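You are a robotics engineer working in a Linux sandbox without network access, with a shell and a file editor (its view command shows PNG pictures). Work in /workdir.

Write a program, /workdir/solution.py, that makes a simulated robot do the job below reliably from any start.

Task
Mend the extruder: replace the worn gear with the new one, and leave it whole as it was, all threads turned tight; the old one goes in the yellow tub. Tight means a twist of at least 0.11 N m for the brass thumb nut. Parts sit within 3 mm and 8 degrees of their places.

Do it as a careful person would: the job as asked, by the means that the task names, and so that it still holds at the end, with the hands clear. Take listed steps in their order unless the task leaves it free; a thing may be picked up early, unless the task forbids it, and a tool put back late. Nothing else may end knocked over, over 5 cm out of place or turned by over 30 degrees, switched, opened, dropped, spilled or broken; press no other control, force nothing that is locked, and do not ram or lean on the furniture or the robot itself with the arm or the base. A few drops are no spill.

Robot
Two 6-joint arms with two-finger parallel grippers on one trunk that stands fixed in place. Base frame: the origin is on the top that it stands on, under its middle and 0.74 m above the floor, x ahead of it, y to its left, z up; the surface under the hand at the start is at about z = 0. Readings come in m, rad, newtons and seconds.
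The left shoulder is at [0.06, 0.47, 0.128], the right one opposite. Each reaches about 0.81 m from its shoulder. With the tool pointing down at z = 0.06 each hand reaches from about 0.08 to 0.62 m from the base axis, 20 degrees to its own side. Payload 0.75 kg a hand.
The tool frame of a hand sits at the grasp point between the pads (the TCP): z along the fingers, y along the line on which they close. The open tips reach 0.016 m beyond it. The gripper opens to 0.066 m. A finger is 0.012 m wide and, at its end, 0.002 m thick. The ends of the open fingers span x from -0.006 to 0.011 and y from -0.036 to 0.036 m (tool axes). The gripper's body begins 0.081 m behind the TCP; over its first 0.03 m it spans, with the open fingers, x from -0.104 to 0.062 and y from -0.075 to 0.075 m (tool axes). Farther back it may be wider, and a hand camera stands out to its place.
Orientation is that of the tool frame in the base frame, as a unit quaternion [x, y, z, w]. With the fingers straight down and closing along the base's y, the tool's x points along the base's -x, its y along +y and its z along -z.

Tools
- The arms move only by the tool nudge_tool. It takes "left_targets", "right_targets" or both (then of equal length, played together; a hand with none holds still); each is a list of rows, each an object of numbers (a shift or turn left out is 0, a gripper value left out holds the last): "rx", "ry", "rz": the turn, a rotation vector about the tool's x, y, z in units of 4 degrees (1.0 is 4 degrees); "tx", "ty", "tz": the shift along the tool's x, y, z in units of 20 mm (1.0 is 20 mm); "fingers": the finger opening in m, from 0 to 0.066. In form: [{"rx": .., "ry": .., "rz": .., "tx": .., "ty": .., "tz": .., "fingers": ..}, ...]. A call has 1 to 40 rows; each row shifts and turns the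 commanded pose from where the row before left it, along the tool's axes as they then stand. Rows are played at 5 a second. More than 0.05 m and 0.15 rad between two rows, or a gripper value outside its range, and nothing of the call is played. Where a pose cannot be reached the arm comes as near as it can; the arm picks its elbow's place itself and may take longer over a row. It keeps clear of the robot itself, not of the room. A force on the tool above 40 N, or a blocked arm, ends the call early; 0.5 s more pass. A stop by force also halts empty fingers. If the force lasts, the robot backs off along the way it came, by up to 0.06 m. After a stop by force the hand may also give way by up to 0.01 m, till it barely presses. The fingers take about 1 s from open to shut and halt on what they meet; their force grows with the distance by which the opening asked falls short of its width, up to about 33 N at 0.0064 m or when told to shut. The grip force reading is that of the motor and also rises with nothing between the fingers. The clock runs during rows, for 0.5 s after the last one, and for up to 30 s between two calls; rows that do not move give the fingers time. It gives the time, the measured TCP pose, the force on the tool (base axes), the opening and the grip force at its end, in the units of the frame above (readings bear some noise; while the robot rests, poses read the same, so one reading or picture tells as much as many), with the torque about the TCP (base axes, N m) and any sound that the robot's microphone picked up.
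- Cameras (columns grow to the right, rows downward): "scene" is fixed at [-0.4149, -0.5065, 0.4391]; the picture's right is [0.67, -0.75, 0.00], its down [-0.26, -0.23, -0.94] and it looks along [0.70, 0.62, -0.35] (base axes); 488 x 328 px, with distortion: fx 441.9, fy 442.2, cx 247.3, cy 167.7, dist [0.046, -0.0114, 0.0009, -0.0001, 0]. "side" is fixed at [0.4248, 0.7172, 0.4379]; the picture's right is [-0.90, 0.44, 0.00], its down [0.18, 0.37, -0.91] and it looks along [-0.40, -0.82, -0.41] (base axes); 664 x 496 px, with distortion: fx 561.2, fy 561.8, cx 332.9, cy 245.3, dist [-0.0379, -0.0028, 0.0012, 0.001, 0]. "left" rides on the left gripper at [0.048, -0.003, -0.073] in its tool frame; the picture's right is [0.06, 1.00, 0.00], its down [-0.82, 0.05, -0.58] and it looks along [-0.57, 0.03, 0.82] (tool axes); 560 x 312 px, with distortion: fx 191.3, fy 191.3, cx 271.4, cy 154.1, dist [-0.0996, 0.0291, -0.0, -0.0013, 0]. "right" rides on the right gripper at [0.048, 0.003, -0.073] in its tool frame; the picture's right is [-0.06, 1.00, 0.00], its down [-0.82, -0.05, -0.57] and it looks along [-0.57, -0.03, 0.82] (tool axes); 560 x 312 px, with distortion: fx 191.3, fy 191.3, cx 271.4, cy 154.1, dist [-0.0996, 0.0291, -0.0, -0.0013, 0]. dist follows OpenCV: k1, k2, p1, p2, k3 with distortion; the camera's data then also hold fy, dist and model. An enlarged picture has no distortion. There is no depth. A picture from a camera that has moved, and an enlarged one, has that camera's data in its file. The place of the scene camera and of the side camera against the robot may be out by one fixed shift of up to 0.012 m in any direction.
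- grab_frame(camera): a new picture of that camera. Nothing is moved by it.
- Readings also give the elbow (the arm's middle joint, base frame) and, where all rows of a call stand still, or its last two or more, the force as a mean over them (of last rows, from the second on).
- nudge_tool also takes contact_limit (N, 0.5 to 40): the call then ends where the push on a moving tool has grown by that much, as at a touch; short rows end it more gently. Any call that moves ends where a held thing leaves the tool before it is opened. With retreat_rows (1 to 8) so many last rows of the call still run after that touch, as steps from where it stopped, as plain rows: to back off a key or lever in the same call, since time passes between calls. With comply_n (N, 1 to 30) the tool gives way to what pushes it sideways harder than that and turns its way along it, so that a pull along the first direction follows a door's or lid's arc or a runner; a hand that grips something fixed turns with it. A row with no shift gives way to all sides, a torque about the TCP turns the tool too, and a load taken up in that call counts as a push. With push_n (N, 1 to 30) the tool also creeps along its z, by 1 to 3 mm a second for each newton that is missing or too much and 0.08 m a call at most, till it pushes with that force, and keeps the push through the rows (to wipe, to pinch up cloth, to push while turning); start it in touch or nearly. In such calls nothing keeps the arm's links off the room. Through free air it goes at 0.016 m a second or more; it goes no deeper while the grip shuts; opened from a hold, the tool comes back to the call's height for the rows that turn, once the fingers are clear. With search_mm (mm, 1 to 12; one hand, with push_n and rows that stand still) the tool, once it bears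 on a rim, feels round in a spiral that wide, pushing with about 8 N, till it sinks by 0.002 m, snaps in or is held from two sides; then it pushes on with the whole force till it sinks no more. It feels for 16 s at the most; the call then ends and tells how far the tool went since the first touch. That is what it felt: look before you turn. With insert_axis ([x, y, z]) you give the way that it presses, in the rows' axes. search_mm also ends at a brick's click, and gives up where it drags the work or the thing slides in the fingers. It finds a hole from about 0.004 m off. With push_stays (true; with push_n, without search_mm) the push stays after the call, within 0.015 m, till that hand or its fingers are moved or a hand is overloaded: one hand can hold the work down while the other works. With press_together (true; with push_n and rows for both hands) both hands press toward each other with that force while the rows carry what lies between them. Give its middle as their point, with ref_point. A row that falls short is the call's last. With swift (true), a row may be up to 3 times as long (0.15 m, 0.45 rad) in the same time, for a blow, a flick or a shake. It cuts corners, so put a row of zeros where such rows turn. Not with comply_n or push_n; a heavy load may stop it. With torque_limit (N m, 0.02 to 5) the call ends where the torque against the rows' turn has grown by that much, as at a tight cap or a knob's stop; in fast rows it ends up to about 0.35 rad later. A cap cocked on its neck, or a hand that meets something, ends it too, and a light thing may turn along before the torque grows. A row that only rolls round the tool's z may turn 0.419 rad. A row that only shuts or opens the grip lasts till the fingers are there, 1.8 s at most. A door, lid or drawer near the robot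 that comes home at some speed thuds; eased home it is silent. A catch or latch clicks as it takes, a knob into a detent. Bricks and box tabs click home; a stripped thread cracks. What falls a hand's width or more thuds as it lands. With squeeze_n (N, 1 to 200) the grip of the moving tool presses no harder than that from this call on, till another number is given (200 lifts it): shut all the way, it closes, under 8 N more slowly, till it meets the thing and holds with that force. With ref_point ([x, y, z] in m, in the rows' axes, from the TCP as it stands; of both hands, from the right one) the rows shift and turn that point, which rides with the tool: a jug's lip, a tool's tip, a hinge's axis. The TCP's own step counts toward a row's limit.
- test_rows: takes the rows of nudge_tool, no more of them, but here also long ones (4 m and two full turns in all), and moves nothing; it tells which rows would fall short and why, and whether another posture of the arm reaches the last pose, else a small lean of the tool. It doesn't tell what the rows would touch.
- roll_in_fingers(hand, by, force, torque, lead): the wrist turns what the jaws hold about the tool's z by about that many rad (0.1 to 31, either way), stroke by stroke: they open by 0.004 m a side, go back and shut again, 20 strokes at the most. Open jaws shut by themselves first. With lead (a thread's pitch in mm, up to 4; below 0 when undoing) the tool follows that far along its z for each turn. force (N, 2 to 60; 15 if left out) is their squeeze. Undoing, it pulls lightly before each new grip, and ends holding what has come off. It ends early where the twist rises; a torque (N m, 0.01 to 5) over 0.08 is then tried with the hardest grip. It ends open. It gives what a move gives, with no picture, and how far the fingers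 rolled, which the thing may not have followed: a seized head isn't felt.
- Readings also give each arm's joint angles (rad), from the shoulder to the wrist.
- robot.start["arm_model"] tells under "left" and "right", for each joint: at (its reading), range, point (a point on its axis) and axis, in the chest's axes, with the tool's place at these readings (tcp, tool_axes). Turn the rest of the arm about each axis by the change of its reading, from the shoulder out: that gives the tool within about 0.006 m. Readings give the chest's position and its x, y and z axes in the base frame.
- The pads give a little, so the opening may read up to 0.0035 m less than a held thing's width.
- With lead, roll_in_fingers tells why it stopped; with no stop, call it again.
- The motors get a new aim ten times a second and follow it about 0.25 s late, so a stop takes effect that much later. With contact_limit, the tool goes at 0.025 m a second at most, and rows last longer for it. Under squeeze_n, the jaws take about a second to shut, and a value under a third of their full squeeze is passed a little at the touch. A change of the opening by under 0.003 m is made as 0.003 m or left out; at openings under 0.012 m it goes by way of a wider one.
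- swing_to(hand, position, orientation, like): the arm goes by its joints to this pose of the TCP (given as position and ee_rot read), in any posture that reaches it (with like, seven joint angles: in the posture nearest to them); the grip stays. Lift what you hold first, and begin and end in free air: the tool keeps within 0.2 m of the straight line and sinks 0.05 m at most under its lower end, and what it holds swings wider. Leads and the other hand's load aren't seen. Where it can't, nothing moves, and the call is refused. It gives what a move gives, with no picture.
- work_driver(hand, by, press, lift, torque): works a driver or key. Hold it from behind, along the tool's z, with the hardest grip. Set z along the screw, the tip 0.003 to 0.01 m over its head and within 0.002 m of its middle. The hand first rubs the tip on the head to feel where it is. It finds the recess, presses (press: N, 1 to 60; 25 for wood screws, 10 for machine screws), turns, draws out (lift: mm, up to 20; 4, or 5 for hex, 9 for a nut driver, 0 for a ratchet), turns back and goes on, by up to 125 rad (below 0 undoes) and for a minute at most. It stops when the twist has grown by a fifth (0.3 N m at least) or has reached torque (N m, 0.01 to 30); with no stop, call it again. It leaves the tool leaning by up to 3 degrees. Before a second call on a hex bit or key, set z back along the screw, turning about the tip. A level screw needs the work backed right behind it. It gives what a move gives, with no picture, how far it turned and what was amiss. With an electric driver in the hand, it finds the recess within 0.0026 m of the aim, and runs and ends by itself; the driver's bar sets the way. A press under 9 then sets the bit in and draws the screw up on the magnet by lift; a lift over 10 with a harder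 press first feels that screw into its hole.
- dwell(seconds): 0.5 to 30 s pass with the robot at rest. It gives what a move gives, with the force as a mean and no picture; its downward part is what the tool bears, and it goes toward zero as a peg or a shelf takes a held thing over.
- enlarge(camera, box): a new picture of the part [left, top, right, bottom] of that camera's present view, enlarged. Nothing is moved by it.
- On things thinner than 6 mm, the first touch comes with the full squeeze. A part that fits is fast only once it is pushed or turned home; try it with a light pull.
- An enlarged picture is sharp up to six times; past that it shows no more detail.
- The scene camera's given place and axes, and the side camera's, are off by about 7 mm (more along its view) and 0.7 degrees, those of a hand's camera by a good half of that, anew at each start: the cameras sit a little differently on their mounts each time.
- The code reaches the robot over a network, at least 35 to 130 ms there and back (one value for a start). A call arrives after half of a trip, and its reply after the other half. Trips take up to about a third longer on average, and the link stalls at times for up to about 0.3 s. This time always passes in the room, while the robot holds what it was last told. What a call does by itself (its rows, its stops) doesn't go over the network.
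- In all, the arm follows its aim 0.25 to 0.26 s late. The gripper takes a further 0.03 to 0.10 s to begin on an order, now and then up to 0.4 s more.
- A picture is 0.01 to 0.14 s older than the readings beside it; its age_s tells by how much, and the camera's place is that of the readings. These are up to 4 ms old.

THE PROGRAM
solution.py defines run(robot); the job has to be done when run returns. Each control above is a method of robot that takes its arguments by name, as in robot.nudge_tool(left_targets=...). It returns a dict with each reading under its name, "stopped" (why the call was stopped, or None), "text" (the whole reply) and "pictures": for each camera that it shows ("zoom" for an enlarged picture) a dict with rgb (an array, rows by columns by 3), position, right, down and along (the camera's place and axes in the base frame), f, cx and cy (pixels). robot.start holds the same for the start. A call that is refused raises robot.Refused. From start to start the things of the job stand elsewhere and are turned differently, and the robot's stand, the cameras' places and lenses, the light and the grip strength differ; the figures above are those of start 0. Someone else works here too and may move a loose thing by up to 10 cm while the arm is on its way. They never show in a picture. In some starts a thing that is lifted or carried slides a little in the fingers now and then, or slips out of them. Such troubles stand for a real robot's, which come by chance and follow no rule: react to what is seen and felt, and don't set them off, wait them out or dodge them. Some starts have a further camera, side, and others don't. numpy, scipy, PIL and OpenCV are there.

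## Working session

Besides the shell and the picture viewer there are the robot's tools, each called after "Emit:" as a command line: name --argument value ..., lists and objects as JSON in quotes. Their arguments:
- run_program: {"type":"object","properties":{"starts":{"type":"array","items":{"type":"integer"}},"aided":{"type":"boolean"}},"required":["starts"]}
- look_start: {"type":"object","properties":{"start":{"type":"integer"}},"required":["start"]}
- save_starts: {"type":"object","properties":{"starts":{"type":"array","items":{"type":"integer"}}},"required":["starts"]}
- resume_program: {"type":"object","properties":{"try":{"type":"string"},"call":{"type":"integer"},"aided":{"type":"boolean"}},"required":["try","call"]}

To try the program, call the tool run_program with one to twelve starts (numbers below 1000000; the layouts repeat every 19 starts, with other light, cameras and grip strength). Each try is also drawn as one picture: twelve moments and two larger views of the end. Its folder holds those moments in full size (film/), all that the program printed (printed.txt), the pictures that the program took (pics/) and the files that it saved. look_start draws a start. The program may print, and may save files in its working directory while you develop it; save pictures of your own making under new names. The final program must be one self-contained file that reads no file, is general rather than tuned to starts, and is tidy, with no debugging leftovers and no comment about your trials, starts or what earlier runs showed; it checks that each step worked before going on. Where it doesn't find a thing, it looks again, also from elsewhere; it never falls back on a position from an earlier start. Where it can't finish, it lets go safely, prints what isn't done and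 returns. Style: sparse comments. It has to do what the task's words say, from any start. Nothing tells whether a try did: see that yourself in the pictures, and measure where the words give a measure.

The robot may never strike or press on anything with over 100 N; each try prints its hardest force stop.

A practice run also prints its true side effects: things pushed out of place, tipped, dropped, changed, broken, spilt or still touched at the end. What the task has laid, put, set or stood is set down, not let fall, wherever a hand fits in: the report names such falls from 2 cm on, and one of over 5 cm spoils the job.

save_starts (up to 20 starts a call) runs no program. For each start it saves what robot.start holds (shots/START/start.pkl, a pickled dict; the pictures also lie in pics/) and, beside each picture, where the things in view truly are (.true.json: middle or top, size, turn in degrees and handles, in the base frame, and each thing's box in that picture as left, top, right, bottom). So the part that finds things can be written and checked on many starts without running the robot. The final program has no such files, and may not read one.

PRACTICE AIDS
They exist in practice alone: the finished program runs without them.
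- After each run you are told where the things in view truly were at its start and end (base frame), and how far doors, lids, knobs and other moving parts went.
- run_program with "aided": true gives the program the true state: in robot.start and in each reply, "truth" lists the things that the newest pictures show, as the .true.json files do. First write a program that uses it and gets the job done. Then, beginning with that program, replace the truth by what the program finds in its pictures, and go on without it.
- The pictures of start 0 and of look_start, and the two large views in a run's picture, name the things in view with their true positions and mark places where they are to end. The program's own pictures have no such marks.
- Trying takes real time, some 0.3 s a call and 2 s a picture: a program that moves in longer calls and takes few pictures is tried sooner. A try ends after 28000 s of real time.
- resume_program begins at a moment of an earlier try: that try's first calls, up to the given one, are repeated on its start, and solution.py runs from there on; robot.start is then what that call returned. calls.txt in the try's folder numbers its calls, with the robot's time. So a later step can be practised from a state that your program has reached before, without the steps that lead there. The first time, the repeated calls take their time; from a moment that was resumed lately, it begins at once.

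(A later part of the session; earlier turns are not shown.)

View /workdir/pics/m.png

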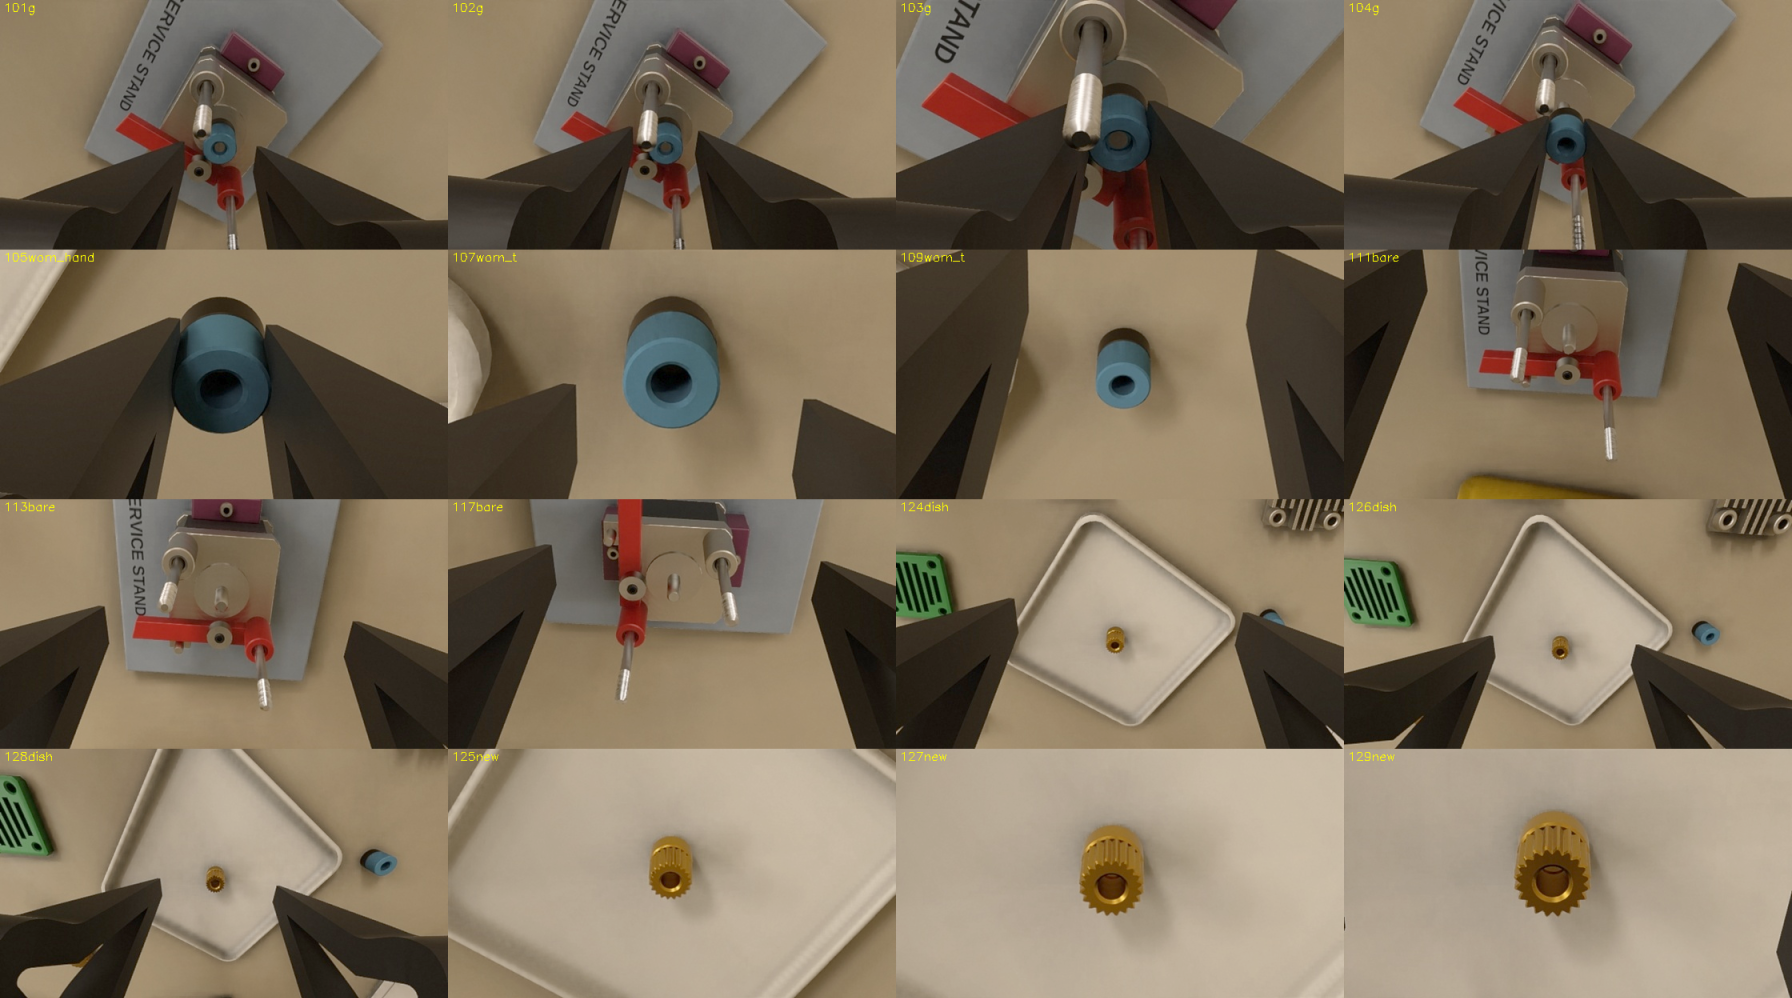

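```bash
cd /workdir; ls; ls runs | tail -5; cat src/a_geom.py src/b_vision.py
```

```text
dev
pics
runs
shots
solution.py
src
start0
013_start4
014_start4
015_start4
015_start7
016_start7
"""Replaces the extruder's worn gear. Lengths are in mm, poses are 4 x 4 matrices."""
import cv2
import numpy as np
from scipy.spatial.transform import Rotation

UP = np.array([0.0, 0.0, 1.0])


class Trouble(Exception):
    """A step could not be done."""


# ---------------------------------------------------------------- geometry

def pose(rot=np.eye(3), at=(0, 0, 0)):
    t = np.eye(4)
    t[:3, :3], t[:3, 3] = rot, at
    return t


def shift(x=0.0, y=0.0, z=0.0):
    return pose(at=(x, y, z))


def turn(degrees, axis=UP):
    return pose(Rotation.from_rotvec(np.radians(degrees) * np.asarray(axis, float)).as_matrix())


def inv(t):
    return pose(t[:3, :3].T, -t[:3, :3].T @ t[:3, 3])


def apply(t, points):
    return np.asarray(points, float) @ t[:3, :3].T + t[:3, 3]


def from_vec(v):
    return pose(cv2.Rodrigues(np.array(v[3:], float))[0], v[:3])


def to_vec(t):
    return np.r_[t[:3, 3], Rotation.from_matrix(t[:3, :3]).as_rotvec()]


def unit(v):
    v = np.asarray(v, float)
    return v / (np.linalg.norm(v, axis=-1, keepdims=True) + 1e-12)


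def wrap(degrees, period=360.0):
    return (degrees + period / 2) % period - period / 2


def yaw_of(t):
    return np.degrees(np.arctan2(-t[0, 1], t[1, 1]))


def tilt_of(t):
    return np.degrees(np.arccos(np.clip(t[2, 2], -1, 1)))


FLIP = turn(180, (0, 1, 0))


def downward(at, yaw):
    """The tool pointing down, its camera looking towards the heading yaw."""
    return shift(*at) @ turn(yaw) @ FLIP


# ---------------------------------------------------------------- edge fitting

# Colour weights under which the inner side of an edge is the brighter one.
GREEN, BLUE, RED, BRASS = (-1, 1, 0), (-1.5, 0, 1.5), (1.2, -1.2, 0), (0.7, 0, -0.7)
DARK, LIGHT = (-0.25, -0.25, -0.25), (0.25, 0.25, 0.25)


class View:
    """One picture and its lens."""

    def __init__(self, picture):
        self.rgb = picture["rgb"]
        self.smooth = cv2.GaussianBlur(self.rgb.astype(np.float32), (0, 0), 0.7)
        self.f = picture["f"]
        self.centre = np.array([picture["cx"], picture["cy"]])
        self.dist = picture.get("dist")
        axes = np.array([picture["right"], picture["down"], picture["along"]]).T
        self.pose = pose(Rotation.from_matrix(axes).as_matrix(), 1000 * np.array(picture["position"]))

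    def project(self, points):
        x = points[..., :2] / np.maximum(points[..., 2:], 1e-3)
        if self.dist is not None:
            k1, k2, p1, p2 = self.dist[:4]
            a, b = x[..., :1], x[..., 1:]
            r2 = np.minimum(a * a + b * b, 4)
            x = x * (1 + k1 * r2 + k2 * r2 * r2) + np.concatenate(
                [2 * p1 * a * b + p2 * (r2 + 2 * a * a), p1 * (r2 + 2 * b * b) + 2 * p2 * a * b], -1)
        return np.clip(x * self.f + self.centre, -2e4, 2e4)

    def inside(self, pixels, margin=3):
        size = np.array(self.rgb.shape[1::-1])
        return ((pixels >= margin) & (pixels < size - 1 - margin)).all(-1)

    def sample(self, pixels):
        m = pixels.astype(np.float32)
        return cv2.remap(self.smooth, m[..., 0], m[..., 1], cv2.INTER_LINEAR, borderMode=cv2.BORDER_REPLICATE)


def edge(points, outward, tangents, colour, facing=0):
    """Rows of point, tangent, outward direction, colour weights and facing.

    Facing 1 or -1 keeps a point only while its outward side is turned to or from the camera."""
    n = len(points)
    return np.c_[points, np.broadcast_to(tangents, (n, 3)), np.broadcast_to(outward, (n, 3)),
                 np.broadcast_to(colour, (n, 3)), np.full(n, facing)]


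def line(a, b, outward, colour, count, facing=0):
    a, b = np.array(a, float), np.array(b, float)
    return edge(a + np.outer((np.arange(count) + 0.5) / count, b - a), outward, unit(b - a), colour, facing)


def rectangle(centre, half, colour, counts, cut=0.0, facing=0):
    (x, y, z), (w, h) = centre, half
    sides = []
    for s in (1, -1):
        sides.append(line((x - w + cut, y + s * h, z), (x + w - cut, y + s * h, z), (0, s, 0), colour, counts[0], facing))
        sides.append(line((x + s * w, y - h + cut, z), (x + s * w, y + h - cut, z), (s, 0, 0), colour, counts[1], facing))
    return np.vstack(sides)


def ring(centre, radius, colour, count, facing=0):
    a = (np.arange(count) + 0.5) * 2 * np.pi / count
    out = np.c_[np.cos(a), np.sin(a), 0 * a]
    return edge(np.array(centre) + radius * out, out, np.cross(UP, out), colour, facing)


def block(centre, half, bottom, colour, counts, cut):
    """The outline of a block: its top edges, and its bottom edges where a side shows."""
    return np.vstack([rectangle(centre, half, colour, counts, cut, -1),
                      rectangle((*centre[:2], bottom), half, colour, counts, cut, 1)])


def negative(colour):
    return tuple(-c for c in colour)


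def moved(edges, t):
    out = edges.copy()
    out[:, :3] = apply(t, edges[:, :3])
    out[:, 3:6], out[:, 6:9] = edges[:, 3:6] @ t[:3, :3].T, edges[:, 6:9] @ t[:3, :3].T
    return out


def behind(points, eye, boxes):
    """Which points the boxes (pose, low corner, high corner) hide from the eye."""
    hidden = np.zeros(len(points), bool)
    for t, low, high in boxes:
        p = apply(inv(t), points)
        d = apply(inv(t), eye) - p
        d[np.abs(d) < 1e-9] = 1e-9
        a, b = (np.array(low) - p) / d, (np.array(high) - p) / d
        near, far = np.minimum(a, b).max(1), np.maximum(a, b).min(1)
        hidden |= (far > np.maximum(near, 0.003)) & (near < 1)
    return hidden


def visible(view, t, edges, boxes=(), mask=None):
    points, eye = edges[:, :3], inv(t)[:3, 3]
    seen = apply(t, points)
    pixels = view.project(seen)
    ok = view.inside(pixels) & (seen[:, 2] > 5) & ~behind(points, eye, boxes)
    ok &= edges[:, 12] * ((eye - points) * edges[:, 6:9]).sum(1) >= 0
    if mask is not None:
        u, v = pixels[ok].round().astype(int).T
        ok[ok] = mask[v, u] == 0
    return ok


def find_edges(view, t, edges, reach):
    """Searches across each edge point; gives the normals, the places found and their weights."""
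    points = edges[:, :3]
    pixels = view.project(apply(t, points))
    along = unit(view.project(apply(t, points + 0.1 * edges[:, 3:6])) - pixels)
    normal = along[:, ::-1] * (-1, 1)
    outward = view.project(apply(t, points + 0.1 * edges[:, 6:9])) - pixels
    normal *= np.where((normal * outward).sum(1) < 0, -1, 1)[:, None]
    steps = np.arange(-reach - 2, reach + 2.01, 0.5)
    across = pixels[:, None] + steps[None, :, None] * normal[:, None]
    colours = sum(view.sample(across + a * along[:, None]) for a in (-1.5, 0, 1.5)) / 3
    profile = (colours * edges[:, None, 9:12]).sum(2) / (colours.max(2).mean(1, keepdims=True) + 20)
    drop, steps = profile[:, :-4] - profile[:, 4:], steps[2:-2]
    peaks = np.where((drop[:, 1:-1] >= drop[:, :-2]) & (drop[:, 1:-1] >= drop[:, 2:]), drop[:, 1:-1], 0)
    i = 1 + (peaks * np.exp(-0.5 * (steps[1:-1] / reach) ** 2)).argmax(1)
    rows = np.arange(len(i))
    a, b, c = drop[rows, i - 1], drop[rows, i], drop[rows, i + 1]
    offset = steps[i] + 0.5 * np.clip(0.5 * (a - c) / np.minimum(a - 2 * b + c, -1e-6), -1, 1)
    strength = peaks[rows, i - 1]
    return normal, pixels + normal * offset[:, None], np.clip(strength / 0.12, 0, 1) * (strength > 0.03)


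def pixel_jacobian(view, t, points, normal):
    base = view.project(apply(t, points))
    slope = np.stack([((view.project(apply(t, points + 0.01 * e)) - base) * normal).sum(1) / 0.01
                      for e in np.eye(3)], 1)
    return base, np.c_[slope, np.cross(points, slope)]


class Fit:
    """Fits a model's pose in the camera to (view, edges, mask) sets that share that camera.

    The prior gives the spread of the guess, in mm and degrees about the model's origin."""

    def __init__(self, sets, guess, reaches, prior, boxes=()):
        t = guess
        stiffness = np.diag(1 / np.r_[prior[:3], np.radians(prior[3:])] ** 2)
        self.pose, self.share, self.count = guess, 0.0, 0
        for reach in reaches:
            found = []
            for view, edges, mask in sets:
                edges = edges[visible(view, t, edges, boxes, mask)]
                if len(edges):
                    found.append((view, edges, *find_edges(view, t, edges, reach)))
            if not found:
                return
            for step in range(4):
                scale = max(0.7, reach / 2 * 0.7 ** step)
                matrix = stiffness * scale ** 2
                vector = -matrix @ to_vec(inv(guess) @ t)
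                good = []
                for view, edges, normal, target, weight in found:
                    pixels, jacobian = pixel_jacobian(view, t, edges[:, :3], normal)
                    miss = ((target - pixels) * normal).sum(1)
                    w = weight / (1 + (miss / scale) ** 2) ** 2
                    matrix += jacobian.T @ (jacobian * w[:, None])
                    vector += jacobian.T @ (w * miss)
                    good.append((weight > 0) & (np.abs(miss) < 1.5))
                t = t @ from_vec(np.linalg.solve(matrix, vector))
        self.pose, self.found, self.good = t, found, np.concatenate(good)
        self.share, self.count = self.good.mean(), self.good.sum()




def grid_of(*axes):
    return np.stack(np.meshgrid(*axes, indexing="ij"), -1).reshape(-1, len(axes))


def spread(half, step):
    return np.arange(-half, half + step / 2, step)


def best_shift(view, t, edges, shifts, gap, mask=None):
    """Which of the shifts (model axes) lays the edges best on the picture, and its score."""
    points = edges[None, :, :3] + shifts[:, None]
    inner = view.project(apply(t, points - gap * edges[:, 6:9]))
    outer = view.project(apply(t, points + gap * edges[:, 6:9]))
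    a, b = view.sample(inner), view.sample(outer)
    score = ((a - b) * edges[:, 9:12]).sum(2) / ((a.max(2) + b.max(2)) / 2 + 20)
    seen = view.inside(inner) & view.inside(outer)
    if mask is not None:
        m = ((inner + outer) / 2).astype(np.float32)
        seen &= cv2.remap(mask, m[..., 0], m[..., 1], cv2.INTER_NEAREST) == 0
    score = (np.clip(score, -0.1, 0.25) * seen).mean(1) / 0.25
    return shifts[score.argmax()], score.max()
```

```bash
cd /workdir; cat src/c_models.py src/d_arm.py
```

```text
# ---------------------------------------------------------------- shapes

def finger_edges(width):
    edges = []
    for s in (1, -1):
        y = s * width / 2
        edges += [line((7.25, y, 16.1), (-0.75, y - 0.14 * s, 15.9), (0, -s, 0), DARK, 6),
                  line((8.7, y + 2.94 * s, 13.55), (14.35, y + 15.2 * s, -14.45), (1, 0, 1), DARK, 14),
                  line((-2.43, y + 0.1 * s, 13.55), (-18.4, y + 4.62 * s, -30.45), (0, -s, 0), DARK, 14)]
    return np.vstack(edges)


FINGER_PIECES = [
    [(8.6, -0.4, 16.5), (8.6, 2.4, 16.5), (-2, -0.6, 16.5), (20, 27, -40), (-31, 7.6, -66), (20, 30, -66)],
    [(20, 4, -30), (20, 70, -30), (30, 3, -43), (30, 70, -43), (20, 4, -66), (20, 70, -66)]]


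def hull_mask(view, point_sets):
    mask = np.zeros(view.rgb.shape[:2], np.uint8)
    for points in point_sets:
        cv2.fillConvexPoly(mask, cv2.convexHull(view.project(points).round().astype(np.int32)), 1)
    return cv2.dilate(mask, np.ones((7, 7), np.uint8))


def finger_outline(width):
    return [(np.array(piece) + (0, width / 2, 0)) * (1, s, 1) for piece in FINGER_PIECES for s in (1, -1)]


def joined(*edges):
    return np.vstack(edges)


STUDS = [(15.5, 15.5), (-15.5, -15.5)]
HOLES = STUDS + [(15.5, -15.5), (-15.5, 15.5)]

STAND_EDGES = joined(block((0, 0, 10), (65.2, 50.2), 0, BLUE, (30, 24), 4),
                     *[block((x, 0, 29), (4.5, 14), 10, RED, (4, 12), 1.5) for x in (26.5, -26.5)])
GUARD_EDGES = joined(block((0, 0, 6), (20.87, 20.87), 0.3, GREEN, (16, 16), 4),
                     *[rectangle((0, 5 * i, 6), ((16.8, 15.8, 10.8, 8.8)[abs(i)], 1.43), negative(GREEN), (6, 1), 1)
                       for i in range(-3, 4)])
NUT_EDGES = ring((0, 0, 12.4), 9.71, BRASS, 40, -1)


# ---------------------------------------------------------------- arms

JOINTS = [0, 1, 3, 4, 5, 6]
OPEN = 66.0
LOG = []


class Chain:
    """An arm's kinematics."""

    def __init__(self, start, side):
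        model = start["arm_model"][side]
        chest = pose(np.array(start["chest axes"]).T, 1000 * np.array(start["chest position"]))
        self.zero = np.array(model["at"])[JOINTS]
        self.limits = np.array(model["range"])[JOINTS] + (0.08, -0.08)
        self.points = apply(chest, 1000 * np.array(model["point"])[JOINTS])
        self.axes = unit(np.array(model["axis"])[JOINTS] @ chest[:3, :3].T)
        self.tool = chest @ pose(np.array(model["tool_axes"]).T, 1000 * np.array(model["tcp"]))
        self.tool[:3, :3] = Rotation.from_matrix(self.tool[:3, :3]).as_matrix()

    def forward(self, q):
        """The tool's pose and Jacobian."""
        t, axes, points = np.eye(4), [], []
        for point, axis, angle in zip(self.points, self.axes, q - self.zero):
            axes.append(t[:3, :3] @ axis)
            points.append(apply(t, point))
            rot = cv2.Rodrigues(axis * angle)[0]
            t = t @ pose(rot, point - rot @ point)
        t = t @ self.tool
        return t, np.vstack([np.cross(axes, t[:3, 3] - np.array(points)).T, np.transpose(axes)])

    def lift(self, height):
        self.points[:, 2] += height
        self.tool[2, 3] += height

    def solve(self, target, q):
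        """The joint angles near q that give the pose, or None."""
        for _ in range(30):
            t, jacobian = self.forward(q)
            miss = np.r_[target[:3, 3] - t[:3, 3], cv2.Rodrigues(target[:3, :3] @ t[:3, :3].T)[0].ravel()]
            step = np.linalg.lstsq(jacobian, miss, rcond=None)[0]
            q = q + step * min(1, 0.4 / (np.abs(step).max() + 1e-12))
            if np.abs(step).max() < 1e-4:
                return q
        return None


class Arm:
    """One arm. Poses are true ones as far as known; `bias` is what the joint readings lack."""

    def __init__(self, robot, side):
        self.robot, self.side = robot, side
        self.nominal, self.chain = Chain(robot.start, side), Chain(robot.start, side)
        self.bias = np.zeros(6)
        self.doubt = np.diag([0.008, 0.012, 0.012, 0.04, 0.025, 0.04, 5, 100, 100, 1.0]) ** 2
        self.anchor = None
        self.roll_sign = np.sign(self.chain.axes[5] @ self.chain.tool[:3, 2])
        self.sag = np.array([0, -18, -11, 0, 1.5, 0]) / 1000
        self.friction = np.array([5.5, 12, 10.5, 3.5, 2.5, 6]) / 1000
        self.read(robot.start)
        self.aim = None
        self.lens = View(robot.start["pictures"][side])
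        self.eye = inv(self.tool) @ self.lens.pose

    def read(self, reply):
        self.reply = reply
        value = lambda name: np.array(reply[f"{self.side}_{name}"])
        read = pose(Rotation.from_quat(value("ee_rot")).as_matrix(), 1000 * value("position"))
        q = self.nominal.solve(read, value("joint angles")[JOINTS])
        self.q = value("joint angles")[JOINTS] if q is None else q
        self.width, self.force = 1000 * float(value("width")), value("force")
        self.twist = value("wrist_torque") @ read[:3, 2]

    @property
    def tool(self):
        return self.chain.forward(self.q + self.bias)[0]

    def joints_for(self, target, near=None):
        q = self.chain.solve(target, (self.q if near is None else near) + self.bias)
        if q is None or (q < self.chain.limits[:, 0]).any() or (q > self.chain.limits[:, 1]).any():
            raise Trouble(f"the {self.side} hand can't reach {target[:3, 3].round()}")
        return q - self.bias

    def swing_joints(self, q):
        self.command = q + self.sag
        self.aim = self.nominal.forward(self.command)[0]
        like = np.insert(q, 2, 0).tolist()
        self.read(self.robot.swing_to(hand=self.side, position=(self.aim[:3, 3] / 1000).tolist(), like=like,
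                                      orientation=Rotation.from_matrix(self.aim[:3, :3]).as_quat().tolist()))

    def rows(self, commands):
        """The rows that lead through these joint commands."""
        rows = []
        for self.command in commands:
            aim = self.nominal.forward(self.command)[0]
            step = to_vec(inv(self.aim) @ aim) / np.r_[[20] * 3, [np.radians(4)] * 3]
            rows.append(dict(zip(("tx", "ty", "tz", "rx", "ry", "rz"), step.tolist())))
            self.aim = aim
        return rows

    def roll_rows(self, degrees, step=23.5):
        count = int(abs(degrees) / step) + 1
        self.aim = self.aim @ turn(degrees)
        self.command = self.nominal.solve(self.aim, self.command + self.roll_sign * np.radians(degrees) * np.eye(6)[5])
        return [{"rz": degrees / 4 / count}] * count

    def rest_rows(self):
        """Takes the push off the joints, which would else creep on."""
        return self.rows([self.q + self.sag])

    def send(self, rows, **options):
        """Plays the rows; tells whether all of them were played."""
        for first in range(0, len(rows), 40):
            self.read(self.robot.nudge_tool(**{f"{self.side}_targets": rows[first:first + 40]}, **options))
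            if self.reply["stopped"]:
                self.swing_joints(self.q)
                return False
        return True

    def play(self, commands, **options):
        return self.send(self.rows(commands), **options)

    def learn(self, heading, gain=0.6):
        """Updates how far the joints that have just moved trail their commands."""
        miss = np.clip(self.command - self.q - self.sag - heading * self.friction, -0.008, 0.008)
        self.sag = self.sag + gain * miss * np.abs(heading) * (0.3, 1, 1, 0.3, 0.7, 0.3)
        self.friction = np.clip(self.friction + gain * miss * heading * (0.7, 0.3, 0.3, 0.7, 0.5, 0.7), 0.001, 0.02)

    def move(self, *targets, step=25.0, free=True, **options):
        """Straight lines through the targets, with each joint's command led by its friction."""
        t, q, commands = self.tool, self.q, []
        for target in targets:
            twist = Rotation.from_matrix(target[:3, :3] @ t[:3, :3].T).as_rotvec()
            way = target[:3, 3] - t[:3, 3]
            count = int(max(np.linalg.norm(way) / step, np.linalg.norm(twist) / 0.1)) + 1
            path = [q]
            for share in np.arange(1, count + 1) / count:
                between = pose(cv2.Rodrigues(share * twist)[0] @ t[:3, :3], t[:3, 3] + share * way)
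                path.append(self.joints_for(between, path[-1]))
            for i in range(1, count + 1):
                trend = path[i] - path[max(i - 3, 0)] if step > 10 else path[-1] - path[0]
                heading = np.sign(trend) * (np.abs(trend) > 0.002)
                commands.append(path[i] + self.sag + heading * self.friction)
            t, q = target, path[-1]
        done = self.play(commands, **options)
        if done and free:
            self.learn(heading * (np.abs(trend) > 0.008))
        return done

    def settle(self, target, tolerance=0.5, tries=6):
        """Comes to the pose from above, again and again until it is met sideways."""
        goal = self.joints_for(target)
        heading = np.sign(goal - self.joints_for(shift(z=10) @ target, goal))
        heading[[0, 3, 5]] = 1
        back = heading * (2 * self.friction + (0.004, 0.011, 0.013, 0.008, 0.01, 0.008))
        for attempt in range(tries):
            command = goal + self.sag + heading * self.friction
            self.play([command - back, command - back, command - back / 2, command])
            self.learn(heading, 1 / (attempt + 1.6))
            LOG.append((self.side, attempt, heading, goal, command, self.q))
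            miss = to_vec(inv(target) @ self.tool)
            if np.hypot(*miss[:2]) < tolerance and abs(miss[2]) < 3 * tolerance:
                break
        return miss

    def fingers(self, width, **options):
        self.send((self.rest_rows() if self.aim is not None else []) + [{"fingers": width / 1000}], **options)

    def picture(self, box):
        view = View(self.robot.enlarge(camera=self.side, box=[int(b) for b in box])["pictures"]["zoom"])
        view.pose = self.tool @ self.eye
        view.mask = hull_mask(view, [apply(inv(self.eye), p) for p in finger_outline(self.width)])
        return view

    def look(self, points):
        """An enlarged picture that takes in the points."""
        size = np.array(self.lens.rgb.shape[1::-1])
        pixels = np.clip(self.lens.project(apply(inv(self.tool @ self.eye), points)), 0, size)
        half = size * np.clip(0.55 * (np.ptp(pixels, axis=0) / size).max(), 0.085, 0.5)
        centre = np.clip((pixels.min(0) + pixels.max(0)) / 2, half, size - half)
        return self.picture(np.r_[centre - half, centre + half])

    def level(self, seen):
        """Refines the joints' bias from a sight of the stand, which is upright and on the table."""
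        tool, jacobian = self.chain.forward(self.q + self.bias)
        middle = apply(seen, (0, 0, 60))
        here = np.r_[middle[:2], np.radians(yaw_of(seen))]
        if self.anchor is None or np.abs((here - self.anchor) / (12, 12, 0.06)).max() > 1:
            self.anchor, self.doubt[7:], self.doubt[:, 7:] = here, 0, 0
            self.doubt[7:, 7:] = np.diag([100, 100, 1.0]) ** 2
        self.doubt[7:, 7:] += np.diag([0.3, 0.3, 0.003]) ** 2
        slope = np.zeros((6, 10))
        slope[:3, :6] = jacobian[:3] + np.cross(jacobian[3:].T, middle - tool[:3, 3]).T
        slope[3:, :6], slope[2, 6], slope[[0, 1, 5], [7, 8, 9]] = jacobian[3:], 1, -1
        miss = np.r_[self.anchor[:2] - here[:2], 60 - middle[2], np.cross(seen[:3, 2], UP)[:2], self.anchor[2] - here[2]]
        noise = np.diag([1.5, 1.5, 1.3, 0.006, 0.006, 0.004]) ** 2
        gain = self.doubt @ slope.T @ np.linalg.inv(slope @ self.doubt @ slope.T + noise)
        change = gain @ miss
        self.doubt = self.doubt - gain @ slope @ self.doubt
        self.bias, self.anchor = self.bias + change[:6], self.anchor + change[7:]
        self.chain.lift(change[6])
        return self.tool @ inv(tool) @ seen

    def calibrate(self):
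        """Finds the camera's true place from the fingertips at two openings."""
        sets = []
        for width, box in ((26, (205, 85, 345, 163)), (OPEN, (165, 75, 385, 198))):
            self.fingers(width)
            sets.append((self.picture(box), finger_edges(self.width), None))
        guess = inv(self.eye)
        offset, _ = best_shift(sets[1][0], guess, sets[1][1], grid_of(*[spread(11, 1)] * 3), 1.0)
        fit = Fit(sets, guess @ shift(*offset), (8, 5, 3, 3), (9, 9, 9, 0.4, 0.4, 0.4))
        self.eye = inv(fit.pose)
        return fit
```

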